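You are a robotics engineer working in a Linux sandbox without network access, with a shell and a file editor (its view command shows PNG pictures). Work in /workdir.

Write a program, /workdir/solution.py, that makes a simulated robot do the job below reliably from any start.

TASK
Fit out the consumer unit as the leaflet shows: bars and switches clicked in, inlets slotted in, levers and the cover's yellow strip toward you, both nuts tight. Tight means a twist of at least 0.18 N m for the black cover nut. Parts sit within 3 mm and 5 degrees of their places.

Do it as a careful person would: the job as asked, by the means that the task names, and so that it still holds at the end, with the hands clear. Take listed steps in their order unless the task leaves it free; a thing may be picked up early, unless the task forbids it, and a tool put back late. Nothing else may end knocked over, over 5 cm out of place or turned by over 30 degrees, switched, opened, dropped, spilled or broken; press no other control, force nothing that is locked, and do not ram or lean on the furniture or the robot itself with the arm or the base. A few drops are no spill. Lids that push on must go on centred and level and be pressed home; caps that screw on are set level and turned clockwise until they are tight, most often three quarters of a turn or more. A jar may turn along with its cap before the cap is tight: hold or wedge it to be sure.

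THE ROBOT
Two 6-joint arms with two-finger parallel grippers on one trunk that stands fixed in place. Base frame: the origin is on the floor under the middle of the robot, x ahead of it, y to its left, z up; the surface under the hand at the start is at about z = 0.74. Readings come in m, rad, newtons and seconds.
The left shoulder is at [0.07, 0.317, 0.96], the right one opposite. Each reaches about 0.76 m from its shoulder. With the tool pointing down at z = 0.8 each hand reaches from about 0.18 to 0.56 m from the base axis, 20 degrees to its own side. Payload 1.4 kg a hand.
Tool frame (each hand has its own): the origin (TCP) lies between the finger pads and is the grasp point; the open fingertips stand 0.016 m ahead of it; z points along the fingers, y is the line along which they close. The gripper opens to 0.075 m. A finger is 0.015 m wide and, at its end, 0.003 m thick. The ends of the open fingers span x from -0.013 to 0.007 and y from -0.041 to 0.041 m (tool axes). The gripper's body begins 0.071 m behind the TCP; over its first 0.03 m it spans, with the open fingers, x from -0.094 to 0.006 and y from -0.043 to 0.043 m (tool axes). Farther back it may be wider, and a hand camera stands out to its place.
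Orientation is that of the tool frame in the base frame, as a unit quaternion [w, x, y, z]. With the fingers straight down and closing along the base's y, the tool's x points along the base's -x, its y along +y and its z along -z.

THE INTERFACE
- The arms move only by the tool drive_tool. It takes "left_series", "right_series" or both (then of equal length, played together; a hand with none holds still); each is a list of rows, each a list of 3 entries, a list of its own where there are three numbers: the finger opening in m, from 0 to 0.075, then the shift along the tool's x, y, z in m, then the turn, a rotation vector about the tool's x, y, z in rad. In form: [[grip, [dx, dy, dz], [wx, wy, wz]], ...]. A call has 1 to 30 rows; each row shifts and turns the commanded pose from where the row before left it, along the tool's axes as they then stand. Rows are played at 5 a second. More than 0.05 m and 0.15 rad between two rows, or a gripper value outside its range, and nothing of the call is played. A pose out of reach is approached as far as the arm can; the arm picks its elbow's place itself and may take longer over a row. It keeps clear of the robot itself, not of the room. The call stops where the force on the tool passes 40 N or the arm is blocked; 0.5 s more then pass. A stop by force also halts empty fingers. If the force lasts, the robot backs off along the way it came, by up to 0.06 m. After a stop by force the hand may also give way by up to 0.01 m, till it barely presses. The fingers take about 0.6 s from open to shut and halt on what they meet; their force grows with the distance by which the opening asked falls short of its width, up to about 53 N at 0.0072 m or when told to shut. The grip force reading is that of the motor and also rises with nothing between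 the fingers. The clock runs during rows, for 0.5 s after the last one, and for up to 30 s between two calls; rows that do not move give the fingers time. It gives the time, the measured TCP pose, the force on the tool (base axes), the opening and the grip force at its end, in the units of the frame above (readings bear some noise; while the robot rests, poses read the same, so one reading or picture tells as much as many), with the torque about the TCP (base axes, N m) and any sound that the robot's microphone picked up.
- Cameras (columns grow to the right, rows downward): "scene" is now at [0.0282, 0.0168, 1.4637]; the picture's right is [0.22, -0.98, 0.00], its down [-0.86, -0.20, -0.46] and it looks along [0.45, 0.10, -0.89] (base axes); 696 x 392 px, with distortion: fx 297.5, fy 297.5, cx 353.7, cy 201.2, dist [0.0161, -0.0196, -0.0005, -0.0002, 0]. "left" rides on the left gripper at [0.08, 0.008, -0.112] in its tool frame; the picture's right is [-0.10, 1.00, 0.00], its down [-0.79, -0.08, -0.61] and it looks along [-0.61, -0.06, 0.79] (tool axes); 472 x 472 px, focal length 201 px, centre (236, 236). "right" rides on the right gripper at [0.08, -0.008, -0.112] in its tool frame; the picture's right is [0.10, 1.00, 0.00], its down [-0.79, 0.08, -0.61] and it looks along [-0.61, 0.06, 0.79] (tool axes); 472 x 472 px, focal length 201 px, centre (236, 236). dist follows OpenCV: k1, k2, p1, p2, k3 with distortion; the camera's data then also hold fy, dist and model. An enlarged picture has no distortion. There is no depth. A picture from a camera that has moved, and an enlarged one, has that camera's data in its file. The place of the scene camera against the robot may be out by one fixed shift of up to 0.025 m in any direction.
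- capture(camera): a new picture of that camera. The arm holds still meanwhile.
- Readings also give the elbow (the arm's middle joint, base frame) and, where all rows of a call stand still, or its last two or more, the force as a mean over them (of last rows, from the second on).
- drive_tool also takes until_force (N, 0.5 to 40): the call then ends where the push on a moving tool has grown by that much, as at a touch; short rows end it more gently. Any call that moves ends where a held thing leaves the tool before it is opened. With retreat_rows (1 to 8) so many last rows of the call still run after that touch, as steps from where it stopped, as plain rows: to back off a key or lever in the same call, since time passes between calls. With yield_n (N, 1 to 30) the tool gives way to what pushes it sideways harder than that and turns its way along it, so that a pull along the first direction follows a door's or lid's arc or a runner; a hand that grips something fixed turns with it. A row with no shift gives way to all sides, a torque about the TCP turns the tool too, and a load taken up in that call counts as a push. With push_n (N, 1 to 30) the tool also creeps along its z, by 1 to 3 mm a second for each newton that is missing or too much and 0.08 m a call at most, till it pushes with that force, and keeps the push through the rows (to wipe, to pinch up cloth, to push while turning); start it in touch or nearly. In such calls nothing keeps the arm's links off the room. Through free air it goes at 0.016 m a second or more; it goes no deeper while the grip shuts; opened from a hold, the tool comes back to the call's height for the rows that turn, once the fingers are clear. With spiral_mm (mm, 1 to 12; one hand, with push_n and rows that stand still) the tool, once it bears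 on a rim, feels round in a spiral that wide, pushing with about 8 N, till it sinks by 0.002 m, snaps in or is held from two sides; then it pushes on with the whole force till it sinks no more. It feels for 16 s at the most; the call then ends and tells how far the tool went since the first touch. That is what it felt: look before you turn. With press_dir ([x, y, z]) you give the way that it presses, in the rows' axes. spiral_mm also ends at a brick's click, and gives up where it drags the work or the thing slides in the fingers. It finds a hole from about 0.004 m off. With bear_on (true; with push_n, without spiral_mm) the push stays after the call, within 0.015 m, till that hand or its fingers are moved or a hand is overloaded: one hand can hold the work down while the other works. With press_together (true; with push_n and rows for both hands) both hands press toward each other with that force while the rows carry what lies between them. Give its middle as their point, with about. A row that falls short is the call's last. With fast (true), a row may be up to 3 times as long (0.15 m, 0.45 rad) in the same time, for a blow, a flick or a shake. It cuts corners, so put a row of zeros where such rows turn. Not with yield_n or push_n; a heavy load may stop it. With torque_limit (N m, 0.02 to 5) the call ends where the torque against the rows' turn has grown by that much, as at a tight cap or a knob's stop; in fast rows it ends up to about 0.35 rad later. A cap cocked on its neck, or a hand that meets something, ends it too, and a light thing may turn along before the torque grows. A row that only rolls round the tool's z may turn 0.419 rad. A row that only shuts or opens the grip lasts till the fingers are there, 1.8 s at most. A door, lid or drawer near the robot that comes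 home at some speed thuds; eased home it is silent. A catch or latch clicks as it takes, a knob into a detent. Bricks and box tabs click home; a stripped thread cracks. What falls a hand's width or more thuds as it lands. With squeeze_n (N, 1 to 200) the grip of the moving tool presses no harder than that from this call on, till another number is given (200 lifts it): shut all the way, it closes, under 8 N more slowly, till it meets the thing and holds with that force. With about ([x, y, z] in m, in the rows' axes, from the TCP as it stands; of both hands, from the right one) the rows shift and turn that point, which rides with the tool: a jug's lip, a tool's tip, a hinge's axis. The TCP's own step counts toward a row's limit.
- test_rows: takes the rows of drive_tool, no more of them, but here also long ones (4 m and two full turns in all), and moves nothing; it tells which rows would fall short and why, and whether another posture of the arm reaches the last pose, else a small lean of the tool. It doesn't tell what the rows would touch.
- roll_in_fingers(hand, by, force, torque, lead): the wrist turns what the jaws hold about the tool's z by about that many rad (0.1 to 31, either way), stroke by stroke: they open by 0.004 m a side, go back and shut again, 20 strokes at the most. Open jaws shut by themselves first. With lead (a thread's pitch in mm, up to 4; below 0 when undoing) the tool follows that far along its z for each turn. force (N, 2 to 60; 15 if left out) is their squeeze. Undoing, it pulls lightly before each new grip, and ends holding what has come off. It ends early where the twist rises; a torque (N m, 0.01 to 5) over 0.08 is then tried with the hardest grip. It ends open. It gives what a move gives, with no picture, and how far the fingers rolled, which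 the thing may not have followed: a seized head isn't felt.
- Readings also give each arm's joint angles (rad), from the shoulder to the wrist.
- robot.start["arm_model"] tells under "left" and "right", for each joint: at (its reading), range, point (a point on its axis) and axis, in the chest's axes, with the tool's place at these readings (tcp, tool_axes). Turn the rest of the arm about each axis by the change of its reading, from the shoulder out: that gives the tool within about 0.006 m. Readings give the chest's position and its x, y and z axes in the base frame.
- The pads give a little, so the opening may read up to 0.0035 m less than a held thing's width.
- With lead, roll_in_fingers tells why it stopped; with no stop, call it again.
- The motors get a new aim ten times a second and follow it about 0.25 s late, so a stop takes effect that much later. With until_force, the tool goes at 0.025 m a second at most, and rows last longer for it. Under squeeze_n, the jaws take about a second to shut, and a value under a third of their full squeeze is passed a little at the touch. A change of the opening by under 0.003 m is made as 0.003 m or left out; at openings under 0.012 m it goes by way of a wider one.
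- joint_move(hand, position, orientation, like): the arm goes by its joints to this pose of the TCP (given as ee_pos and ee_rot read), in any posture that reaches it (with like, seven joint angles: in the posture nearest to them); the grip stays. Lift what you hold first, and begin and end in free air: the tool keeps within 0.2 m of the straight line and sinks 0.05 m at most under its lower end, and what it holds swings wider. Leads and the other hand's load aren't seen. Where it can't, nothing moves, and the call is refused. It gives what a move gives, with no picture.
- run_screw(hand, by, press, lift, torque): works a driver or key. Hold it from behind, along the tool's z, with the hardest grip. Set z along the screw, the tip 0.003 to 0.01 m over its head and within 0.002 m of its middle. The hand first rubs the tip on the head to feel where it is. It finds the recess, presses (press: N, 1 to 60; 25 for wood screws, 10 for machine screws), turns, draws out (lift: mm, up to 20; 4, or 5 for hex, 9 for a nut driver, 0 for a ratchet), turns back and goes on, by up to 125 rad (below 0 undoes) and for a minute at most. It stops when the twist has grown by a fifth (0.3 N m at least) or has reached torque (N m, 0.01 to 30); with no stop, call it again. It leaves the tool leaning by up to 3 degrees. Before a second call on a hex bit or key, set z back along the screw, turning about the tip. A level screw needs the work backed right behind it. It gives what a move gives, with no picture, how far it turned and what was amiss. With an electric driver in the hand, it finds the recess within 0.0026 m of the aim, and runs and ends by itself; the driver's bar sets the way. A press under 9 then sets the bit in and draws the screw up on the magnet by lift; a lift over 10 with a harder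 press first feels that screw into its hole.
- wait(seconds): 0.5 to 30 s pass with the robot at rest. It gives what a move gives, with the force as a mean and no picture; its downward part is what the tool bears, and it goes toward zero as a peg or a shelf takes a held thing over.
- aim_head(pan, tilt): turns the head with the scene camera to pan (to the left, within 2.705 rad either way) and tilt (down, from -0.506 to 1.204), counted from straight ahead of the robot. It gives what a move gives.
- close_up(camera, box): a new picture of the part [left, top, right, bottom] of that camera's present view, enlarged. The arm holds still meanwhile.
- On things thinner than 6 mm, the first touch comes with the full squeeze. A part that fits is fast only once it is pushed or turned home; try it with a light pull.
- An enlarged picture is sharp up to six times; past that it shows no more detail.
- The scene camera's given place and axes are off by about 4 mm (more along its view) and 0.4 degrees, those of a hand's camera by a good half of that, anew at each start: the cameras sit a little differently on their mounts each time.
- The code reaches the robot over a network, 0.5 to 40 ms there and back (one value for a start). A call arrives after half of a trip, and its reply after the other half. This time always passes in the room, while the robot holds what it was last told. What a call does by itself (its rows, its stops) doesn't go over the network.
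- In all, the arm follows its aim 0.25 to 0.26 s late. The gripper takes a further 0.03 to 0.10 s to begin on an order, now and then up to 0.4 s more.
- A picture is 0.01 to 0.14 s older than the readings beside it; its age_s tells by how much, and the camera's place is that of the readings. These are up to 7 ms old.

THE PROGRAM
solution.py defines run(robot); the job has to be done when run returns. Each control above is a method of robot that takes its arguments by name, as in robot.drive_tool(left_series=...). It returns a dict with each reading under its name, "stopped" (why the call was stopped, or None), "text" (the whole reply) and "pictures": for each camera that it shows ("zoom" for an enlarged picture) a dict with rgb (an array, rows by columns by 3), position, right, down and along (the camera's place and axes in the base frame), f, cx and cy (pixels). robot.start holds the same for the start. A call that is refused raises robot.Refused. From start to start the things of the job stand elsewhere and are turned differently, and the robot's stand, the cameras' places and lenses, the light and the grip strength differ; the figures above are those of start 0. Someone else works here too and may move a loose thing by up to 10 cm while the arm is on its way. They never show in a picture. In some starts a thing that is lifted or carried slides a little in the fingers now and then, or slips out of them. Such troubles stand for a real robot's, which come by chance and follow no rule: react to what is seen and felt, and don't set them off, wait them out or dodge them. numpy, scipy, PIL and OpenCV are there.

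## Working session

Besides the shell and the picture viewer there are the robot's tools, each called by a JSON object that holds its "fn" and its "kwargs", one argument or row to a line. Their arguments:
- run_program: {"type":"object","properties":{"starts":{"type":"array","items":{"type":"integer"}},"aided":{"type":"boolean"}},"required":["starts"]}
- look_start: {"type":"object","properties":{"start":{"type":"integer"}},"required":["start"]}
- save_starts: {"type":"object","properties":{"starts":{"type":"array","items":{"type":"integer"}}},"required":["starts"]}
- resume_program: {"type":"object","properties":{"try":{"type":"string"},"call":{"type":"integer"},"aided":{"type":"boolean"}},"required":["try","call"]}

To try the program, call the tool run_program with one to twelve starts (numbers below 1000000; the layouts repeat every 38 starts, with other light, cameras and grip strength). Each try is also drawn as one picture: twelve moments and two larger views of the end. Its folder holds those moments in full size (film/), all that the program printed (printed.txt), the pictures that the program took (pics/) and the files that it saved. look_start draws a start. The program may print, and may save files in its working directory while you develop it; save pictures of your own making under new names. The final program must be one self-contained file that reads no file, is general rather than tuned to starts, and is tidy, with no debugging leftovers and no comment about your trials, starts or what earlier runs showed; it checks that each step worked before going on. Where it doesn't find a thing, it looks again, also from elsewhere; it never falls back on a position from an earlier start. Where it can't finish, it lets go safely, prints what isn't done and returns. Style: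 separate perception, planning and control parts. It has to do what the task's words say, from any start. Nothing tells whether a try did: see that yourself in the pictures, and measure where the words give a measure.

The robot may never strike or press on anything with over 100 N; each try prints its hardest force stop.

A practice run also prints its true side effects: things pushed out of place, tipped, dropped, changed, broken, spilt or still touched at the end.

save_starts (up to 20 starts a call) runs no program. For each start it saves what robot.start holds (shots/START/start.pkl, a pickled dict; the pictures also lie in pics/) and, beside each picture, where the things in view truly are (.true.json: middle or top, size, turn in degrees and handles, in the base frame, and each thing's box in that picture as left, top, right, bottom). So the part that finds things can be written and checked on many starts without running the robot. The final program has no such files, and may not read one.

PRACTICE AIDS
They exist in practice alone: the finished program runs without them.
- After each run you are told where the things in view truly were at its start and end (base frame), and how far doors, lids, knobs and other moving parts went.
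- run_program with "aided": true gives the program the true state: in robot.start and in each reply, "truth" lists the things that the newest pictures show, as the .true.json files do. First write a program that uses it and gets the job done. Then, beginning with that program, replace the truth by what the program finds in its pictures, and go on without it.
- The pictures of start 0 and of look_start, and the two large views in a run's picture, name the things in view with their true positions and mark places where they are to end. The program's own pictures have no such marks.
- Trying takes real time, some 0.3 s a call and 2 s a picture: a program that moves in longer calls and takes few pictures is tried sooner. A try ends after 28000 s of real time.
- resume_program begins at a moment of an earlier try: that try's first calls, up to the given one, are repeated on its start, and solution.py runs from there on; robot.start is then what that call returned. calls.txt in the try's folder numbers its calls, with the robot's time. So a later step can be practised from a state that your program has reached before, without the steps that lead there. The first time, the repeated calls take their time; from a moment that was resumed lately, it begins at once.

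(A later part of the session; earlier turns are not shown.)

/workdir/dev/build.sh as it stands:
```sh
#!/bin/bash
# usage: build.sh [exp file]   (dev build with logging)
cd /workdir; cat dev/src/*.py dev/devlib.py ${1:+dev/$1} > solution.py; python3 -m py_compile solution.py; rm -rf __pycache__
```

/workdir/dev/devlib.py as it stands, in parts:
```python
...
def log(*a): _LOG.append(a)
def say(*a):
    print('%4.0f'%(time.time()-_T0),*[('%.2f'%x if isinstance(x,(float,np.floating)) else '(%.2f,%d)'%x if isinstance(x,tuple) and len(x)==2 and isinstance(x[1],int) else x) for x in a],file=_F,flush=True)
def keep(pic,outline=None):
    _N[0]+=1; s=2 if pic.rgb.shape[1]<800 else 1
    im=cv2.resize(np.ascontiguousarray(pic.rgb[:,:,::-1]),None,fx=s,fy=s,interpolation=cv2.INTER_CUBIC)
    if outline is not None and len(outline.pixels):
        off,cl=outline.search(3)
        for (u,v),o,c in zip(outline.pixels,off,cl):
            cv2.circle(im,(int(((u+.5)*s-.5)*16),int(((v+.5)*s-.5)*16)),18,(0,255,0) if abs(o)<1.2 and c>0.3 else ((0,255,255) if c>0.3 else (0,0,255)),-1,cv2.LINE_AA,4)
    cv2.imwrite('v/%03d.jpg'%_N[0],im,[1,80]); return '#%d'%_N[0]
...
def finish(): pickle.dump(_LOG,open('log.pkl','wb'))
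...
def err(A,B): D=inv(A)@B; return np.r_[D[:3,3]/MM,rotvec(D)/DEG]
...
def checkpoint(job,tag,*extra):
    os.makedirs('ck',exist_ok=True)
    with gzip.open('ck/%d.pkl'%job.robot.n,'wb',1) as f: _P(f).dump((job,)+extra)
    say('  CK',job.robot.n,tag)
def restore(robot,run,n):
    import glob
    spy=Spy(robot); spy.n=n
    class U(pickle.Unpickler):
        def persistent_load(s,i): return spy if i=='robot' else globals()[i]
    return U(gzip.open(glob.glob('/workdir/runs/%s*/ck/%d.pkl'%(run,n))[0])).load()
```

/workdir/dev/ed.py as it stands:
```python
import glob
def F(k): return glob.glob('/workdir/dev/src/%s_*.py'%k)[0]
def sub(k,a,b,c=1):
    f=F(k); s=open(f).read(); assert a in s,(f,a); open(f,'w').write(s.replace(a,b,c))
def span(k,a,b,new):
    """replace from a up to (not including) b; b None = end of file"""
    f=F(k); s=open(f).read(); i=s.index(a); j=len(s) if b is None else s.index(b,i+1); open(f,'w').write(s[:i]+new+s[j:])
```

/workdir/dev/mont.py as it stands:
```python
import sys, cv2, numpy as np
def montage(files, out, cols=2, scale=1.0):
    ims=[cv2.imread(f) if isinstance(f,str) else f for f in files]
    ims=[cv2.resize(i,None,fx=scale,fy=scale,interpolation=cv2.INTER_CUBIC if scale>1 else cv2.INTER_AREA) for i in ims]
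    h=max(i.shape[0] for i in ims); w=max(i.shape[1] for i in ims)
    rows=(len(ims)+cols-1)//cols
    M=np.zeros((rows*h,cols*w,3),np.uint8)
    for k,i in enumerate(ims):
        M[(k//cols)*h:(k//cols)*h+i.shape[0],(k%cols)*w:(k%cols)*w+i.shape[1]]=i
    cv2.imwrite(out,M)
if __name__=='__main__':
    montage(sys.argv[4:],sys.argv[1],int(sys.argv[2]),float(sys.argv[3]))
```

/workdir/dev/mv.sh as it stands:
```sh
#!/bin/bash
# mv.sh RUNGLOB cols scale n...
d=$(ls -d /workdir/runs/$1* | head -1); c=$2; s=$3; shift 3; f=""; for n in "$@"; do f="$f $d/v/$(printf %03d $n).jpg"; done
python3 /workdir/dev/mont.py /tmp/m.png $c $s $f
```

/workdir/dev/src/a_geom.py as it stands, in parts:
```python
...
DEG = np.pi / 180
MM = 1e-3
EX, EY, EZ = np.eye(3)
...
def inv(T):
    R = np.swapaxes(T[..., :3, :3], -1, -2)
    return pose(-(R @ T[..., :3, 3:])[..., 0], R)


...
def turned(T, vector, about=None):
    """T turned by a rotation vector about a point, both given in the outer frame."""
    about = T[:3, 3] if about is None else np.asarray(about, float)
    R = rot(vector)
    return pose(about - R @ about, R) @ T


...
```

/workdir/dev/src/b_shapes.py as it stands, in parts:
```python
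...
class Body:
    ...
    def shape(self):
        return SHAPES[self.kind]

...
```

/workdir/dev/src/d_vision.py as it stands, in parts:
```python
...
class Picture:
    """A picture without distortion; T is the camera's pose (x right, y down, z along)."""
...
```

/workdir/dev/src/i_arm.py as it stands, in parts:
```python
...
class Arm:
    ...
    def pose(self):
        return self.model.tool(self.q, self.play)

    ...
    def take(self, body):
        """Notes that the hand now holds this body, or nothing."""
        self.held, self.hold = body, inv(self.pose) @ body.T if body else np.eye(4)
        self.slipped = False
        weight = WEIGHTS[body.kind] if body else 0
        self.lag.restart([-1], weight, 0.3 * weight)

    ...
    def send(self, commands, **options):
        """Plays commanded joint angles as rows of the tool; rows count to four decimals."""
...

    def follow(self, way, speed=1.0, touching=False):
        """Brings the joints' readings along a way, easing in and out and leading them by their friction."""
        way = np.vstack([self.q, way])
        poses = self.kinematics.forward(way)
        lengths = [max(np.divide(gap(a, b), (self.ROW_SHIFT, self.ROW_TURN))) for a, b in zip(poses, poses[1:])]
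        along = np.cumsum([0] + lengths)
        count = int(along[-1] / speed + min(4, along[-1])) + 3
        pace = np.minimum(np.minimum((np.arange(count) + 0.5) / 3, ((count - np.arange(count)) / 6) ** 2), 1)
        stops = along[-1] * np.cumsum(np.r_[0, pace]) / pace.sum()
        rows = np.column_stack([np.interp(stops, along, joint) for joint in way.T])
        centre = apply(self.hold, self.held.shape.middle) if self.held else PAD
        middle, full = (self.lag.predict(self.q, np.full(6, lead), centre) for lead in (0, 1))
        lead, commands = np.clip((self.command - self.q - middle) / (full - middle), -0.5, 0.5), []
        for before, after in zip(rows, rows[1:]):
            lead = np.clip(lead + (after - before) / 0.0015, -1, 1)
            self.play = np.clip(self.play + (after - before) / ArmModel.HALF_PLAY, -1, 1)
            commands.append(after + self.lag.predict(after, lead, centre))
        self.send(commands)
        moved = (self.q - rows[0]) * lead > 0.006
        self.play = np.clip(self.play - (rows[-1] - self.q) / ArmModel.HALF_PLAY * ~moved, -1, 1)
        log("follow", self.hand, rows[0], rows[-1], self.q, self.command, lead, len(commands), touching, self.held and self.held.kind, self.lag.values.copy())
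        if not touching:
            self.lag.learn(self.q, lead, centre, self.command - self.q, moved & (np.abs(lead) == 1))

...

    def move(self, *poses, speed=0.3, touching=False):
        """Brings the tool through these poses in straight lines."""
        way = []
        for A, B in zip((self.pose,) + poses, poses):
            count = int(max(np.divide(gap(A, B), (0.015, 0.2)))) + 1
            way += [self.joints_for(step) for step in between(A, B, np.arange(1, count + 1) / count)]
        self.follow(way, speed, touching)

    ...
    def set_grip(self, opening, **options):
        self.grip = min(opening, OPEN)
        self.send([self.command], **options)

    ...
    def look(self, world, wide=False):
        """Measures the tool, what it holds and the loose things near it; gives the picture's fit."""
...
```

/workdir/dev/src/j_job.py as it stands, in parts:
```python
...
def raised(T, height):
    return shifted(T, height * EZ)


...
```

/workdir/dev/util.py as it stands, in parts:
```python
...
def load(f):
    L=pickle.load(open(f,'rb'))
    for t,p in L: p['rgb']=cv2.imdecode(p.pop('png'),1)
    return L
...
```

{"fn": "resume_program", "kwargs": {
  "try": "022_start27",
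  "call": 95
}}

```text
start 27: the program ran to its end; ended at 192 s after 19 calls; force stops 0; side effects: cu knob1 is still touched; picture: runs/023_start27/film.png
truly, at the start (base frame, m): cable inlet middle [0.279, 0.171, 0.758], turned -99.0 degrees; cable inlet middle [0.299, 0.029, 0.758], turned -140.0 degrees; cable inlet middle [0.24, -0.049, 0.758], turned 92.0 degrees; cable inlet middle [0.346, -0.038, 0.758], turned -100.0 degrees; white front cover middle [0.483, -0.379, 0.763], turned 157.0 degrees; red main switch middle [0.314, 0.531, 0.758], turned 93.0 degrees; blue earth leakage switch middle [0.534, 0.55, 0.758], turned 167.0 degrees; narrow circuit breaker middle [0.482, 0.283, 0.776], turned -85.0 degrees; narrow circuit breaker middle [0.377, 0.463, 0.776], turned -94.0 degrees; narrow circuit breaker middle [0.336, 0.389, 0.776], turned -82.0 degrees; blue earth leakage switch middle [0.489, 0.393, 0.758], turned 31.0 degrees; narrow circuit breaker middle [0.275, 0.256, 0.776], turned -52.0 degrees; narrow circuit breaker middle [0.38, 0.281, 0.776], turned -100.0 degrees; narrow circuit breaker middle [0.379, 0.231, 0.776], turned -85.0 degrees; green earth bar middle [0.208, 0.093, 0.746], turned 95.0 degrees; blue neutral bar middle [0.193, 0.442, 0.746], turned -117.0 degrees
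truly, at the end (base frame, m): cable inlet middle [0.279, 0.171, 0.758], turned -99.0 degrees; cable inlet middle [0.299, 0.029, 0.758], turned -140.0 degrees; cable inlet middle [0.24, -0.049, 0.758], turned 92.0 degrees; cable inlet middle [0.346, -0.038, 0.758], turned -100.0 degrees; white front cover middle [0.45, 0.028, 0.786], turned -82.0 degrees; blue earth leakage switch middle [0.534, 0.55, 0.758], turned 167.0 degrees; narrow circuit breaker middle [0.482, 0.283, 0.776], turned -85.0 degrees; narrow circuit breaker middle [0.377, 0.463, 0.776], turned -94.0 degrees; narrow circuit breaker middle [0.336, 0.389, 0.776], turned -82.0 degrees; blue earth leakage switch middle [0.489, 0.393, 0.758], turned 31.0 degrees; narrow circuit breaker middle [0.275, 0.256, 0.776], turned -52.0 degrees; narrow circuit breaker middle [0.38, 0.281, 0.776], turned -100.0 degrees; narrow circuit breaker middle [0.379, 0.231, 0.776], turned -85.0 degrees; green earth bar middle [0.208, 0.093, 0.746], turned 95.0 degrees; blue neutral bar middle [0.283, 0.099, 0.746], turned -175.0 degrees; black cover nut middle [0.189, 0.351, 0.753], turned 70.0 degrees
```

```bash
cd /workdir; grep -v -e refit -e look runs/023*/log.txt | cut -c1-220
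```

```text
  14 down 0 [-1.1 -0.4  0.5  0.2 -0.1 60.1] [ 0.0 -0.8  0.8] [3.0 5.0 2.0]
  15 down -4 [-0.3  0.4 -2.7  0.3  0.0 60.2] [-0.1 -0.2  1.3] [-2.0 25.0  1.0]
  17 down -8 [-0.1  0.2 -3.3  0.3  0.0 60.0] [ 2.2 -0.4  5.4] [ 2.0 17.0  4.0]
  18 seen [-2.2 -1.4 -2.0 -0.4  2.8 59.9] [ 2.2 -0.4  5.4] [ 2.0 17.0  4.0]
  18 on #2
  18   CK 100 on
  23 turn 30 [-2.0 -0.6 -2.7 -0.0  1.0 30.4] [-1.2  1.1  7.2] [ 4.0 40.0  7.0]
  23 seen [-2.9 -1.2 -1.5  0.2  2.6 30.5] [-1.2  1.1  7.2] [ 4.0 40.0  7.0]
  24 30 #4
  30 turn -20 [ -1.0   0.0  -1.9   0.1   0.1 -19.7] [ 1.2 -0.9  2.0] [12.0 14.0  6.0]
  30 seen [ -2.9   0.6  -1.1   1.0   2.2 -19.6] [ 1.2 -0.9  2.0] [12.0 14.0  6.0]
  31 -20 #6
  38 turn -80 [ -0.5   0.6  -2.0   0.5  -0.1 -79.6] [-1.2  0.7  2.9] [11.0  2.0  4.0]
  39 seen [ -0.7   2.2  -0.8   1.9   1.3 -79.7] [-1.2  0.7  2.9] [11.0  2.0  4.0]
  39 -80 #8
  48 turn -140 [   2.2   -0.2   -1.0    0.9   -0.2 -139.5] [-1.9 -0.1  1.9] [  5.0 -43.0   0.0]
  48 seen [   1.8    0.7   -0.5    1.6    0.4 -139.5] [-1.9 -0.1  1.9] [  5.0 -43.0   0.0]
  49 -140 #10
  49   CK 112 turned
  52 pull [   2.8    2.0    1.3    1.3    0.3 -139.6] [ 4.4 -2.0 -3.4] [  7.0 -23.0   4.0]
  52 pull #11
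```

```bash
cd /workdir; grep -n -A9 "nut (part" runs/019_start27/log.txt | cut -c1-170; ls runs/019_start27/pics | tail -14 | tr '\n' ' '; ls runs/021_start27/pics | tr '\n' ' '
```

```text
38:  87 nut (part 18) call 70 nut [559.1 170.9 753.0] left 1.36 final tilt 5 24.00
39-  97   look #23 l (0.86,331) R corr [-8.0  4.1 -2.8] 0.6
40- 100   look #24 l (0.91,199)  corr [-1.8  1.4 -1.2] 0.1
41- 100   at [ 2.0  0.9  2.9 -0.2  0.6  0.2]
42- 105   look #25 l (0.78,365) R corr [-8.4  4.4 -1.6] 0.6 held (0.70,138)
43- 105   hold [-1.3  0.1 -3.0  0.0  1.6  0.0] 24.00 w 0.10
44- 108   look #26 l (0.86,832)  corr [ 1.3 -1.7  0.5] 0.2 held (0.64,138)
45- 110   look #27 l (0.86,822)  corr [ 0.1 -0.6  0.1] 0.1 held (0.64,138)
46- 110   CK 86 hover
47- 111 Traceback (most recent call last):
093_zoom.json 093_zoom.png 094_zoom.json 094_zoom.png 095_zoom.json 095_zoom.png 097_zoom.json 097_zoom.png 101_zoom.json 101_zoom.png 104_zoom.json 104_zoom.png 106_zoom.json 106_zoom.png 107_zoom.json 107_zoom.png 110_zoom.json 110_zoom.png 112_zoom.json 112_zoom.png 117_zoom.json 117_zoom.png 120_zoom.json 120_zoom.png 123_zoom.json 123_zoom.png 124_zoom.json 124_zoom.png 126_zoom.json 126_zoom.png 127_zoom.json 127_zoom.png 129_zoom.json 129_zoom.png 130_zoom.json 130_zoom.png 
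```

```bash
cd /workdir/dev; cat src/d_vision.py
```

```text
# ======================================================================================
# Perception: fitting the models' edges to pictures
# ======================================================================================

# Brightness and two colour differences, from relative changes of red, green and blue.
CONTRAST = np.array([[0.33, 0.34, 0.33], [1.6, -1.6, 0], [0, 1.4, -1.4]])

PALETTE = np.array([WOOD, WHITE, BLUE, GREEN, RED, YELLOW], float)
WOODEN, LIGHT, DARK = 0, 1, len(PALETTE)


def classify(colours):
    """The palette entry with the nearest hue; DARK for dark shades of white."""
    hue = np.log(colours + 12) @ CONTRAST[1:].T
    nearest = np.linalg.norm(hue[:, None] - np.log(PALETTE + 12) @ CONTRAST[1:].T, axis=2).argmin(1)
    return np.where((nearest == LIGHT) & (colours.mean(1) < 100), DARK, nearest).astype(np.uint8)


def colour_table(rgb):
    """The class of every colour for the camera that took this picture of the wooden table."""
    colours = rgb[::3, ::3].reshape(-1, 3).astype(float)
    _, reddish, yellowish = (np.log(colours + 12) @ CONTRAST.T).T
    wooden = (reddish > 0.3) & (yellowish > 0.25) & (reddish + yellowish > 0.75)
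    for _ in range(3):
        gain = WOOD / np.median(colours[wooden], 0)
        wooden = classify(colours * gain) == WOODEN
    return classify((4 * np.indices((64, 64, 64)).reshape(3, -1).T + 1.5) * gain).reshape(64, 64, 64)


class Picture:
    """A picture without distortion; T is the camera's pose (x right, y down, z along)."""

    def __init__(self, data, table, T=None):
        self.rgb, self.table = data["rgb"], table
        self.f = float(data["f"])
        self.centre = np.array([data["cx"], data["cy"]]) - 0.5
        self.size = np.array(self.rgb.shape[1::-1])
        self.T = camera_pose(data) if T is None else T

    def image(self):
        return self.rgb.astype(np.float32)

    def classes(self):
        return self.table[tuple(np.moveaxis(cv2.medianBlur(self.rgb, 3) // 4, 2, 0))]

    def classes_at(self, pixels):
        cells = np.clip(np.round(pixels), 0, self.size - 1).astype(int)
        return self.classes[cells[..., 1], cells[..., 0]]

    def grid(self, points, count):
        """About so many pixels, evenly spread over the part of the picture that holds these points."""
        pixels = np.clip(self.project(points).reshape(-1, 2), 0, self.size - 1)
        low, high = pixels.min(0), pixels.max(0) + 1
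        step = np.sqrt(np.prod(high - low) / count)
        return np.mgrid[low[0]:high[0]:step, low[1]:high[1]:step].reshape(2, -1).T, step

    def pixels(self, local):
        return local[..., :2] / np.maximum(local[..., 2:], 1e-3) * self.f + self.centre

    def project(self, points):
        return self.pixels(apply(inv(self.T), points))

    def rays(self, pixels):
        flat = (np.asarray(pixels, float) - self.centre) / self.f
        return np.concatenate([flat, np.ones_like(flat[..., :1])], -1)

    def on_level(self, pixels, z):
        rays = self.rays(pixels) @ self.T[:3, :3].T
        return self.T[:3, 3] + rays * ((z - self.T[2, 3]) / rays[..., 2:])

    def holds(self, pixels, border=0):
        return ((pixels >= border) & (pixels <= self.size - 1 - border)).all(-1)


def camera_pose(data):
    axes = np.column_stack([data["right"], data["down"], data["along"]])
    return pose(data["position"], Rotation.from_matrix(axes).as_matrix())


def sample(image, pixels):
    """The image read at an array (rows, columns, 2) of places."""
    places = np.ascontiguousarray(pixels, np.float32)
    return cv2.remap(image, places, None, cv2.INTER_LINEAR, borderMode=cv2.BORDER_REPLICATE)


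class Scenery:
    """The solids of some bodies as one camera sees them, ready for ray casting."""

    def __init__(self, picture, bodies):
        self.picture = picture
        planes, corners = [], []
        for body in bodies:
            T = inv(picture.T) @ body.T
            normals = body.shape.planes[..., :3] @ T[:3, :3].T
            planes.append(np.dstack([normals, body.shape.planes[..., 3] + normals @ T[:3, 3]]))
            corners.append(apply(T, body.shape.corners))
        counts = [len(p) for p in planes]
        self.first = np.cumsum([0] + counts)
        self.body = np.r_[np.repeat(np.arange(len(bodies)), counts), -1]
        self.colour = np.vstack([b.shape.colour for b in bodies] + [WOOD])
        self.sharp = np.concatenate([b.shape.sharp for b in bodies] + [[True]])
        self.planes = np.concatenate(planes).astype(np.float32)
        corners = np.concatenate(corners)
        pixels = picture.pixels(corners)
        self.low, self.high = pixels.min(1), pixels.max(1)
        self.in_view = np.flatnonzero((corners[..., 2].max(1) > 0) & (self.high > 0).all(1)
                                      & (self.low < picture.size).all(1))

    def cast(self, pixels):
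        """For each pixel: the solid seen there (-1 for the table), its depth, its shaded colour."""
        low, high = self.low[self.in_view], self.high[self.in_view]
        u, v = pixels[:, :1], pixels[:, 1:]
        ray, near = np.nonzero((u >= low[:, 0]) & (u <= high[:, 0]) & (v >= low[:, 1]) & (v <= high[:, 1]))
        near = self.in_view[near]
        planes = self.planes[near]
        slope = (planes[..., :3] @ self.picture.rays(pixels).astype(np.float32)[ray, :, None])[..., 0]
        reach = planes[..., 3] / np.where(np.abs(slope) < 1e-9, 1e-9, slope)
        entries = np.where(slope < 0, reach, -np.inf)
        face, entry = entries.argmax(1), entries.max(1)
        hits = np.flatnonzero((entry > 0) & (entry <= np.where(slope >= 0, reach, np.inf).min(1)))
        hits = hits[np.argsort(-entry[hits])]
        solid, depth, upward = np.full(len(pixels), -1), np.full(len(pixels), np.inf), np.ones(len(pixels))
        solid[ray[hits]], depth[ray[hits]] = near[hits], entry[hits]
        upward[ray[hits]] = planes[hits, face[hits], :3] @ self.picture.T[2, :3]
        return solid, depth, self.colour[solid] * (0.66 + 0.34 * upward)[:, None]


class Outline:
    """Points on the visible edges of some bodies, with the change of colour due across each."""
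    STEP = 1.6  # pixels to either side at which the colours are compared

    def __init__(self, picture, bodies, others=(), most=250):
        self.picture, self.bodies = picture, bodies
        scenery = Scenery(picture, list(bodies) + list(others))
        chosen = [self._facing(body, most) for body in bodies]
        self.body = np.repeat(np.arange(len(bodies)), [len(c) for c in chosen])
        self.index = np.concatenate(chosen)
        self.points = np.concatenate([b.shape.points[c] for b, c in zip(bodies, chosen)])
        self.directions = np.concatenate([b.shape.directions[c] for b, c in zip(bodies, chosen)])
        own = np.concatenate([b.shape.owner[c] for b, c in zip(bodies, chosen)]) + scenery.first[self.body]
        self.update()
        sides = np.concatenate([self.pixels - self.STEP * self.across, self.pixels + self.STEP * self.across])
        solid, depth, colour = (a.reshape((2, -1) + a.shape[1:]) for a in scenery.cast(sides))
        hidden = (solid != own) & (depth < self.local[:, 2] * (1 - 6 / picture.f) - 0.5 * MM)
        self.change = np.log((colour[1] + 12) / (colour[0] + 12)) @ CONTRAST.T
        self.keep((solid == own).any(0) & ~hidden.any(0) & scenery.sharp[solid].all(0)
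                  & (np.linalg.norm(self.change, axis=1) > 0.15))

    def _facing(self, body, most):
        shape, T = body.shape, inv(self.picture.T) @ body.T
        inside = np.flatnonzero(self.picture.holds(self.picture.pixels(apply(T, shape.points)), 3))
        toward = inv(T)[:3, 3] - shape.points[inside]
        front = (shape.normals[inside] * toward[:, None]).sum(-1) > 0
        seen = np.where(shape.smooth[inside], front[:, 0] != front[:, 1], front.any(1))
        return inside[seen][:most * (4 if shape.radius > 0.1 else 1)]

    def keep(self, mask):
        for name in ("body", "index", "points", "directions", "change"):
            setattr(self, name, getattr(self, name)[mask])
        self.update()

    def update(self):
        """Follows the present poses of the bodies and of the camera."""
        T = np.array([inv(self.picture.T) @ b.T for b in self.bodies])[self.body]
        self.local = (T[:, :3, :3] @ self.points[..., None])[..., 0] + T[:, :3, 3]
        along = (T[:, :3, :3] @ self.directions[..., None])[..., 0]
        self.pixels = self.picture.pixels(self.local)
        flat = unit(along[:, :2] * self.local[:, 2:] - self.local[:, :2] * along[:, 2:])
        self.across = flat[:, ::-1] * [1, -1]

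    def leverage(self):
        """The points, and how many pixels each moves across its edge for a shift in space."""
        depth = np.maximum(self.local[:, 2:], 1e-3)
        toward = -(self.across * self.local[:, :2]).sum(1, keepdims=True) / depth
        rate = np.hstack([self.across, toward]) * self.picture.f / depth
        return apply(self.picture.T, self.local), rate @ self.picture.T[:3, :3].T

    def search(self, reach):
        """How far across each edge the picture shows it, and how clearly (0 to 1)."""
        if not len(self.pixels):
            return np.zeros(0), np.zeros(0)
        steps = np.arange(-reach - 2, reach + 3.0)
        line = self.pixels[:, None] + steps[:, None] * self.across[:, None]
        along = (self.across[:, ::-1] * [1, -1])[:, None]
        profile = sum(sample(self.picture.image, line + k * along) for k in (-1.5, 0, 1.5)) / 3
        weights = (unit(self.change) @ CONTRAST) / (profile.mean(1) + 12)
        value = (profile * weights[:, None]).sum(-1)
        response = value[:, 2:] - value[:, :-2]
        left, middle, right = response[:, :-2], response[:, 1:-1], response[:, 2:]
        due = 0.03 + 0.2 * np.linalg.norm(self.change, axis=1, keepdims=True)
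        clear = np.where((middle >= left) & (middle > right), np.tanh(np.maximum(middle, 0) / due) ** 2, 0)
        best = (clear * np.exp(-0.5 * (steps[2:-2] / reach) ** 2)).argmax(1)
        rows = np.arange(len(best))
        a, b, c = left[rows, best], middle[rows, best], right[rows, best]
        fine = np.clip(0.5 * (c - a) / np.maximum(2 * b - a - c, 1e-6), -0.5, 0.5)
        return steps[2:-2][best] + fine, clear[rows, best]


class Freedom:
    """A rigid motion that some bodies or cameras may share, with its spread beforehand."""

    def __init__(self, members, pivot, shift=0, turn=0, axes=np.eye(3), basis=None):
        self.members, self.pivot = list(members), np.array(pivot, float)
        spread = np.r_[np.broadcast_to(shift, 3), np.broadcast_to(turn, 3)]
        self.basis = (np.kron(np.eye(2), axes) * spread)[:, spread > 0] if basis is None else basis
        self.used = np.zeros(self.basis.shape[1])

    def move(self, amount):
        self.used = self.used + amount
        twist = self.basis @ amount
        step = shifted(turned(np.eye(4), twist[3:], self.pivot), twist[:3])
        self.pivot = self.pivot + twist[:3]
        for member in self.members:
            member.T = step @ member.T

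    def share(self, outline):
        """For each point: 1 if it moves against the camera, -1 if the camera does, else 0."""
        moves = np.array([body in self.members for body in outline.bodies], float)
        return moves[outline.body] - (outline.picture in self.members)


def sliding(body, shift, turn):
    """The freedom of a thing that rests on a level surface."""
    return Freedom([body], body.middle, (shift, shift, 0), (0, 0, turn))


class Fit:
    """Moves bodies and cameras, within their freedoms, until the edges lie on the pictures'."""
    WEIGHT = 0.25  # neighbouring points on an edge do not tell independent things

    def __init__(self, pictures, bodies, freedoms, others=(), reaches=(10, 5, 3), most=250):
        self.bodies, self.freedoms = list(bodies), freedoms
        for reach in reaches:
            self.outlines = [Outline(p, self.bodies, others, most) for p in pictures]
            for _ in range(2):
                self._step(reach)
        found = [o.search(3) for o in self.outlines]
        offset, clear = (np.concatenate(column) for column in zip(*found))
        self.body = np.concatenate([o.body for o in self.outlines])
        self.agreement = np.minimum(clear / 0.5, 1) * np.exp(-0.5 * (offset / 1.5) ** 2)

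    def _step(self, reach):
        rows, offsets, weights = [], [], []
        for outline in self.outlines:
            offset, clear = outline.search(reach)
            points, rate = outline.leverage()
            rows.append(np.hstack([np.hstack([rate, np.cross(points - f.pivot, rate)]) @ f.basis
                                   * f.share(outline)[:, None] for f in self.freedoms]))
            offsets.append(offset)
            weights.append(clear)
        J, offset, weight = np.vstack(rows), np.concatenate(offsets), np.concatenate(weights)
        used = np.concatenate([f.used for f in self.freedoms])
        amount = np.zeros(len(used))
        for scale in np.geomspace(0.7 * reach, max(0.6, 0.15 * reach), 5):
            w = self.WEIGHT * weight / (1 + ((offset - J @ amount) / scale) ** 2) ** 2 / scale ** 2
            self.information = (J.T * w) @ J + np.eye(len(used))
            amount = np.linalg.solve(self.information, (J.T * w) @ offset - used)
        cuts = np.cumsum([len(f.used) for f in self.freedoms])[:-1]
        for freedom, part in zip(self.freedoms, np.split(amount, cuts)):
            freedom.move(part)
        for outline in self.outlines:
            outline.update()

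    def support(self, *bodies):
        """The share of these bodies' visible edge points that the pictures confirm, and their count."""
        mine = np.isin(self.body, [k for k, body in enumerate(self.bodies) if body in bodies or not bodies])
        return float(self.agreement[mine].sum() / (mine.sum() + 3)), int(mine.sum())
```

```bash
cd /workdir; dev/mv.sh 019_start27 3 0.56 23 24 25; python3 - <<'E'
import cv2,numpy as np
a=cv2.imread('/tmp/m.png'); ims=[]
for n in (124,126,127,129,130):
    im=cv2.imread('/workdir/runs/019_start27/pics/%d_zoom.png'%n); print(im.shape)
    c=im[500:820,320:640]; c=(255*(c/255.)**0.55).astype(np.uint8); ims.append(c)
b=np.hstack(ims); b=cv2.resize(b,(a.shape[1],int(b.shape[0]*a.shape[1]/b.shape[1])))
cv2.imwrite('/tmp/m.png',np.vstack([a,b]))
E
```

```text
[ WARN:0@0.019] global loadsave.cpp:275 findDecoder imread_('/workdir/runs/019_start27/pics/124_zoom.png'): can't open/read file: check file path/integrity
Traceback (most recent call last):
  File "<stdin>", line 4, in <module>
AttributeError: 'NoneType' object has no attribute 'shape'
```

View /tmp/m.png

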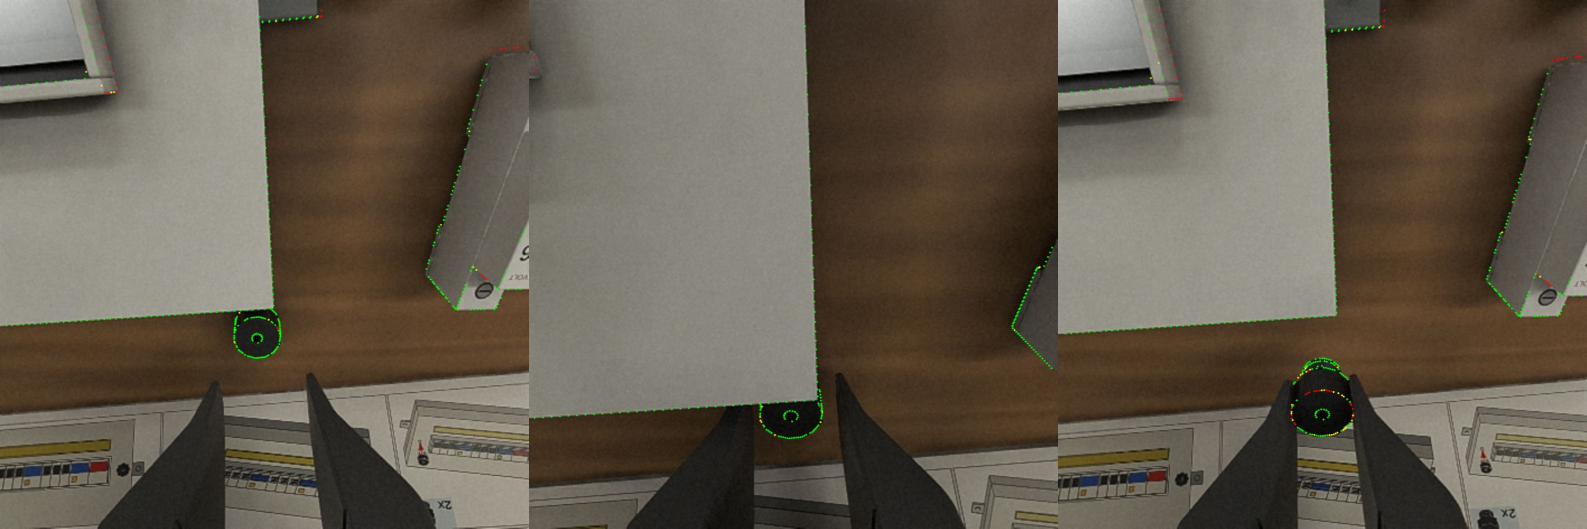

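```bash
cd /workdir; python3 - <<'E'
import cv2,numpy as np,glob
g=lambda c:(255*np.clip(c/160.,0,1)**0.6).astype(np.uint8)
fs=sorted(glob.glob('/workdir/runs/019_start27/pics/*.png')); print(fs[-5:])
ims=[cv2.resize(g(cv2.imread(f)[540:820,330:610]),(420,420),interpolation=cv2.INTER_CUBIC) for f in (fs[-4],fs[-3],fs[-1])]
fs=sorted(glob.glob('/workdir/runs/023_start27/pics/*.png'))
ims.append(cv2.resize(g(cv2.imread(fs[-1])[344:944,130:730]),(420,420),interpolation=cv2.INTER_AREA))
cv2.imwrite('/tmp/m.png',np.hstack(ims))
E
```

```text
['/workdir/runs/019_start27/pics/095_zoom.png', '/workdir/runs/019_start27/pics/097_zoom.png', '/workdir/runs/019_start27/pics/101_zoom.png', '/workdir/runs/019_start27/pics/104_zoom.png', '/workdir/runs/019_start27/pics/106_zoom.png']Traceback (most recent call last):
  File "<stdin>", line 4, in <module>
cv2.error: OpenCV(4.12.0) /io/opencv/modules/imgproc/src/resize.cpp:4208: error: (-215:Assertion failed) !ssize.empty() in function 'resize'
```

View /tmp/m.png

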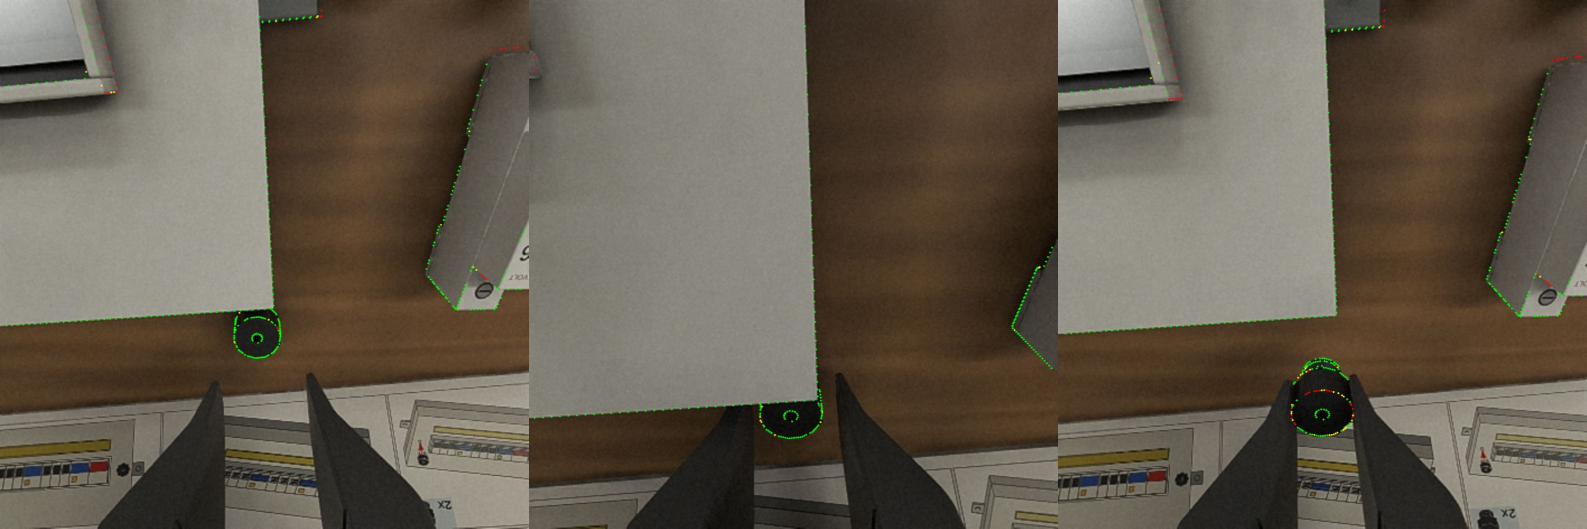

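```bash
cd /workdir/dev; python3 - <<'E'
from ed import *
sub('i',"def follow(self, way, speed=1.0, touching=False):","def follow(self, way, speed=1.0, touching=False, **options):")
sub('i',"        self.send(commands)\n","        self.send(commands, **options)\n")
sub('i',"def move(self, *poses, speed=0.3, touching=False):","def move(self, *poses, speed=0.3, **options):")
sub('i',"self.follow(way, speed, touching)","self.follow(way, speed, **options)")
E
cat > exp11.py <<'E'

def tru(job,tag):
    rep=job.robot.close_up(camera=job.arm.hand,box=[185,185,285,285])
    log('pic',rep['pictures']['zoom'],job.arm.pose@job.arm.mount)
    say(tag,keep(Picture(rep['pictures']['zoom'],None)))
def run(robot):
  job,step,move=restore(robot,'023_start27',112); arm=job.arm; R=job.robot
  try:
    seat=move.target; hold=arm.hold.copy(); nut=arm.held
    _,_,m0=restore(robot,'019_start27',86); hold=_ and restore(robot,'019_start27',86)[0].arm.hold; R.n=112
    at=lambda a,h: raised(turned(seat,a*DEG*EZ),h*MM)@inv(hold)
    def tell(*a): say(*a,err(seat,arm.pose@hold),arm.force,np.array(arm.reply['left_ft_torque'])*100,arm.opening/MM,(arm.command-arm.q)*1000)
    arm.set_grip(0.036); arm.take(None); nut.T=raised(seat,-2*MM); job.world.bodies.append(nut)
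    for k in range(6):
        job.look(); tru(job,'open')
        arm.move(*[at(a,-3) for a in np.linspace(-140,60,11)],speed=1); tell('back')
        job.look(); tru(job,'back')
        arm.set_grip(0,squeeze_n=30); tell('shut')
        try: arm.move(*[at(a,-3) for a in np.linspace(60,-140,11)],speed=1,touching=True,torque_limit=0.3)
        except Trouble as t:
            say(t); tell('stop'); say(arm.reply['text']); break
        tell('turned')
    checkpoint(job,'turned',step,move)
    job.look(); tru(job,'end')
  except Exception: say(traceback.format_exc())
  finish()
E
./build.sh exp11.py
```

```text
(no output)
```

{"fn": "resume_program", "kwargs": {
  "try": "023_start27",
  "call": 112
}}

```text
start 27: the program ran to its end; ended at 311 s after 57 calls; force stops 0; side effects: cu knob1 is still touched; picture: runs/024_start27/film.png
truly, at the start (base frame, m): cable inlet middle [0.279, 0.171, 0.758], turned -99.0 degrees; cable inlet middle [0.299, 0.029, 0.758], turned -140.0 degrees; cable inlet middle [0.24, -0.049, 0.758], turned 92.0 degrees; cable inlet middle [0.346, -0.038, 0.758], turned -100.0 degrees; white front cover middle [0.483, -0.379, 0.763], turned 157.0 degrees; red main switch middle [0.314, 0.531, 0.758], turned 93.0 degrees; blue earth leakage switch middle [0.534, 0.55, 0.758], turned 167.0 degrees; narrow circuit breaker middle [0.482, 0.283, 0.776], turned -85.0 degrees; narrow circuit breaker middle [0.377, 0.463, 0.776], turned -94.0 degrees; narrow circuit breaker middle [0.336, 0.389, 0.776], turned -82.0 degrees; blue earth leakage switch middle [0.489, 0.393, 0.758], turned 31.0 degrees; narrow circuit breaker middle [0.275, 0.256, 0.776], turned -52.0 degrees; narrow circuit breaker middle [0.38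, 0.281, 0.776], turned -100.0 degrees; narrow circuit breaker middle [0.379, 0.231, 0.776], turned -85.0 degrees; green earth bar middle [0.208, 0.093, 0.746], turned 95.0 degrees; blue neutral bar middle [0.193, 0.442, 0.746], turned -117.0 degrees
truly, at the end (base frame, m): cable inlet middle [0.279, 0.171, 0.758], turned -99.0 degrees; cable inlet middle [0.299, 0.029, 0.758], turned -140.0 degrees; cable inlet middle [0.24, -0.049, 0.758], turned 92.0 degrees; cable inlet middle [0.346, -0.038, 0.758], turned -100.0 degrees; white front cover middle [0.45, 0.028, 0.786], turned -82.0 degrees; red main switch middle [0.314, 0.531, 0.758], turned 93.0 degrees; narrow circuit breaker middle [0.482, 0.283, 0.776], turned -85.0 degrees; narrow circuit breaker middle [0.336, 0.389, 0.776], turned -82.0 degrees; blue earth leakage switch middle [0.489, 0.393, 0.758], turned 31.0 degrees; narrow circuit breaker middle [0.275, 0.256, 0.776], turned -52.0 degrees; narrow circuit breaker middle [0.38, 0.281, 0.776], turned -100.0 degrees; narrow circuit breaker middle [0.379, 0.231, 0.776], turned -85.0 degrees; green earth bar middle [0.208, 0.093, 0.746], turned 95.0 degrees; blue neutral bar middle [0.193, 0.442, 0.746], turned -117.0 degrees; blue neutral bar middle [0.283, 0.099, 0.746], turned -175.0 degrees; black cover nut middle [0.189, 0.351, 0.753], turned 70.0 degrees
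```

```bash
cd /workdir; grep -v -e refit -e '^right' -e '^chest' runs/024*/log.txt | cut -c1-250
```

```text
  36   look #1 l (0.81,1151)  corr [-0.2  0.1 -0.0] 0.1
  36 open #2
  41 back [-0.4  0.3 -4.3  0.1  0.0 59.8] [ 2.5 -1.7 -1.0] [ 1.0 -4.0 -3.0] 36.50 [  3.1 -18.1   5.4  11.0  -8.4 -11.7]
  42   look #3 l (0.82,813)  corr [ 0.7 -0.6 -0.2] 0.1
  42 back #4
  44 shut [-1.3  0.5 -4.4  0.3  0.1 60.4] [ 0.0 -0.6  0.6] [ 8.0 11.0 -5.0] 24.00 [  3.1 -16.1   2.4   7.0  -6.4  -0.7]
  54 turned [  -1.8   -0.9   -4.4   -0.3   -0.1 -139.7] [ 5.3 -2.0 -0.2] [ 5.0 20.0  4.0] 24.00 [ -1.7 -18.1   1.6  14.1  -3.7  12.0]
  54   look #5 l (0.80,1194)  corr [ 0.1 -0.3 -0.6] 0.1
  55 open #6
  65 back [-0.3  1.3 -3.9  0.5  0.1 59.9] [ 1.2 -0.8  0.5] [ -3.0 -20.0  -1.0] 23.50 [  1.7 -18.8   6.5   5.7  -5.3 -13.0]
  65   look #7 l (0.81,791)  corr [ 0.5 -0.4 -0.5] 0.1
  66 back #8
  67 shut [-0.2  0.1 -4.3  0.3  0.1 59.8] [ 2.0 -0.7  0.1] [ -9.0 -28.0  -4.0] 23.50 [  2.7 -18.8   6.5   7.7  -5.3 -13.0]
  87 turned [  -2.3   -1.4   -4.6   -0.8   -0.1 -139.8] [ 4.9 -0.3  0.2] [ 1.0 16.0  5.0] 23.50 [ -3.4 -18.9   3.2  13.6   3.3   8.1]
  87   look #9 l (0.78,1183)  corr [-0.3 -0.6 -0.4] 0.1
  88 open #10
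 101 back [-0.6  1.0 -4.3  0.2 -0.1 59.7] [ 0.8 -0.1  0.4] [ 4.0 -4.0 -3.0] 23.50 [  3.6 -15.3   1.8  12.0 -11.0 -13.0]
 101   look #11 l (0.81,806)  corr [ 0.7  0.2 -0.1] 0.1
 101 back #12
 102 shut [ 0.0  0.8 -4.4  0.2 -0.2 59.8] [ 1.9  0.1 -0.2] [ 4.0 -8.0 -5.0] 23.50 [  3.6 -15.3   1.8  12.0 -11.0 -13.0]
 120 turned [  -2.5   -2.2   -4.2   -0.7   -0.2 -140.0] [ 7.2 -1.1  0.1] [ 2.0 16.0  4.0] 23.50 [ -0.1 -19.4   5.2  12.2   1.7  10.8]
 121   look #13 l (0.78,1180)  corr [-0.6  0.1 -0.8] 0.2
 121 open #14
 136 back [ 0.1  0.7 -3.8  0.2 -0.3 59.3] [ 2.6 -1.8  0.1] [  5.0 -20.0  -5.0] 23.50 [  4.3 -19.6   6.6  12.1 -14.1 -18.8]
 136   look #15 l (0.80,801)  corr [-0.1  0.1 -0.6] 0.1
 137 back #16
 138 shut [ 0.2  0.8 -4.4  0.3 -0.3 59.3] [ 2.7 -1.7  0.6] [  5.0 -14.0  -2.0] 23.50 [  4.3 -19.6   6.6  12.1 -14.1 -18.8]
 160 turned [  -2.6   -1.2   -4.7   -0.8   -0.1 -139.9] [ 3.9 -1.1 -1.0] [ 9.0 18.0  6.0] 23.50 [ -2.6 -18.2   1.0  16.7   4.3   8.3]
 160   look #17 l (0.80,1175)  corr [ 0.0 -0.8 -0.3] 0.1
 161 open #18
 177 back [-0.2  1.3 -4.5  0.2 -0.3 60.0] [-0.3  0.0 -0.5] [ -4.0 -30.0  -9.0] 23.50 [  3.9 -13.5  -1.4  13.8 -13.5 -10.0]
 178   look #19 l (0.80,808)  corr [ 0.6 -0.0  0.1] 0.1
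 179 back #20
 180 shut [ 0.5  0.5 -4.4  0.0 -0.4 59.9] [ 2.6 -1.3 -1.2] [ -1.0 -12.0  -6.0] 23.50 [  3.9 -13.5  -1.4  15.8 -13.5 -10.0]
 200 turned [  -2.6   -1.1   -4.5   -1.1   -0.1 -139.8] [ 5.1 -1.3 -0.3] [1.0 6.0 5.0] 23.50 [ -4.5 -17.1   2.4  12.1   7.2   8.3]
 200   look #21 l (0.78,1180)  corr [-0.1 -1.0 -0.5] 0.2
 201 open #22
 216 back [ 0.3  1.3 -4.6  0.2 -0.4 60.0] [ 2.4 -2.0  0.8] [  7.0 -12.0  -4.0] 23.50 [  2.9 -15.5   0.6  13.9 -15.3 -13.3]
 217   look #23 l (0.81,811)  corr [ 0.2 -0.0  0.1] 0.1
 217 back #24
 219 shut [ 0.4  1.2 -4.5  0.2 -0.5 59.9] [ 1.5 -1.2  0.5] [ 11.0 -13.0  -1.0] 23.50 [  2.9 -15.5   0.6  13.9 -15.3 -13.3]
 240 turned [  -2.9   -2.4   -4.1   -1.1   -0.2 -139.5] [ 2.9 -1.2  1.2] [-13.0 -10.0   2.0] 23.50 [ -2.2 -21.3   8.5  10.5   7.3  16.0]
 240   CK 167 turned
 241   look #25 l (0.78,1189)  corr [-0.6  0.0 -0.8] 0.2
 242 end #26
```

```bash
cd /workdir; python3 - <<'E'
import cv2,numpy as np,glob,pickle
g=lambda c:(255*np.clip(c/160.,0,1)**0.6).astype(np.uint8)
L=[l for l in pickle.load(open('runs/024_start27/log.pkl','rb')) if l[0]=='pic']
cv2.imwrite('/tmp/m2.png',np.hstack([g(l[1]['rgb'][:,:,::-1]) for l in L[:3]]))
E
cd dev; python3 - <<'E'
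s=open('exp11.py').read()
s=s.replace("        job.look(); tru(job,'open')\n","        arm.set_grip(0.036); job.look(); tru(job,'open')\n").replace("range(6)","range(14)")
open('exp11.py','w').write(s)
E
./build.sh exp11.py
```

```text
(no output)
```

View /tmp/m2.png

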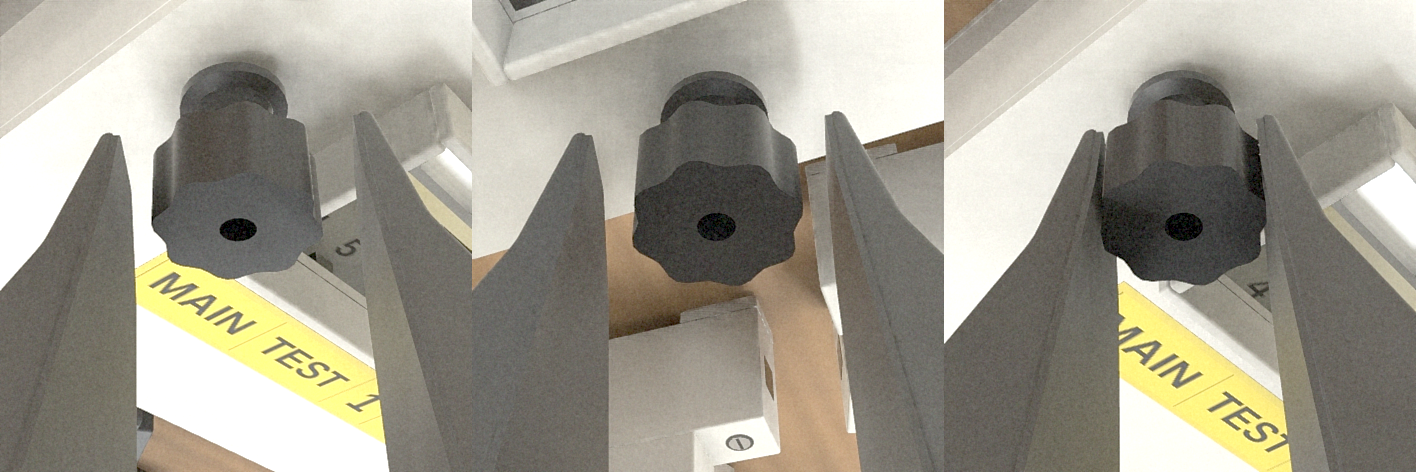

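{"fn": "resume_program", "kwargs": {
  "try": "023_start27",
  "call": 112
}}

```text
start 27: the program ran to its end; ended at 386 s after 102 calls; force stops 0; side effects: cu knob1 is still touched; picture: runs/025_start27/film.png
truly, at the start (base frame, m): cable inlet middle [0.279, 0.171, 0.758], turned -99.0 degrees; cable inlet middle [0.299, 0.029, 0.758], turned -140.0 degrees; cable inlet middle [0.24, -0.049, 0.758], turned 92.0 degrees; cable inlet middle [0.346, -0.038, 0.758], turned -100.0 degrees; white front cover middle [0.483, -0.379, 0.763], turned 157.0 degrees; red main switch middle [0.314, 0.531, 0.758], turned 93.0 degrees; blue earth leakage switch middle [0.534, 0.55, 0.758], turned 167.0 degrees; narrow circuit breaker middle [0.482, 0.283, 0.776], turned -85.0 degrees; narrow circuit breaker middle [0.377, 0.463, 0.776], turned -94.0 degrees; narrow circuit breaker middle [0.336, 0.389, 0.776], turned -82.0 degrees; blue earth leakage switch middle [0.489, 0.393, 0.758], turned 31.0 degrees; narrow circuit breaker middle [0.275, 0.256, 0.776], turned -52.0 degrees; narrow circuit breaker middle [0.38, 0.281, 0.776], turned -100.0 degrees; narrow circuit breaker middle [0.379, 0.231, 0.776], turned -85.0 degrees; green earth bar middle [0.208, 0.093, 0.746], turned 95.0 degrees; blue neutral bar middle [0.193, 0.442, 0.746], turned -117.0 degrees
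truly, at the end (base frame, m): cable inlet middle [0.279, 0.171, 0.758], turned -99.0 degrees; cable inlet middle [0.299, 0.029, 0.758], turned -140.0 degrees; cable inlet middle [0.24, -0.049, 0.758], turned 92.0 degrees; cable inlet middle [0.346, -0.038, 0.758], turned -100.0 degrees; white front cover middle [0.45, 0.028, 0.785], turned -82.0 degrees; red main switch middle [0.314, 0.531, 0.758], turned 93.0 degrees; narrow circuit breaker middle [0.482, 0.283, 0.776], turned -85.0 degrees; narrow circuit breaker middle [0.336, 0.389, 0.776], turned -82.0 degrees; blue earth leakage switch middle [0.489, 0.393, 0.758], turned 31.0 degrees; narrow circuit breaker middle [0.275, 0.256, 0.776], turned -52.0 degrees; narrow circuit breaker middle [0.38, 0.281, 0.776], turned -100.0 degrees; narrow circuit breaker middle [0.379, 0.231, 0.776], turned -85.0 degrees; green earth bar middle [0.208, 0.093, 0.746], turned 95.0 degrees; blue neutral bar middle [0.283, 0.099, 0.746], turned -175.0 degrees; black cover nut middle [0.189, 0.351, 0.753], turned 70.0 degrees; black cover nut middle [0.43, 0.163, 0.809], turned -74.0 degrees
```

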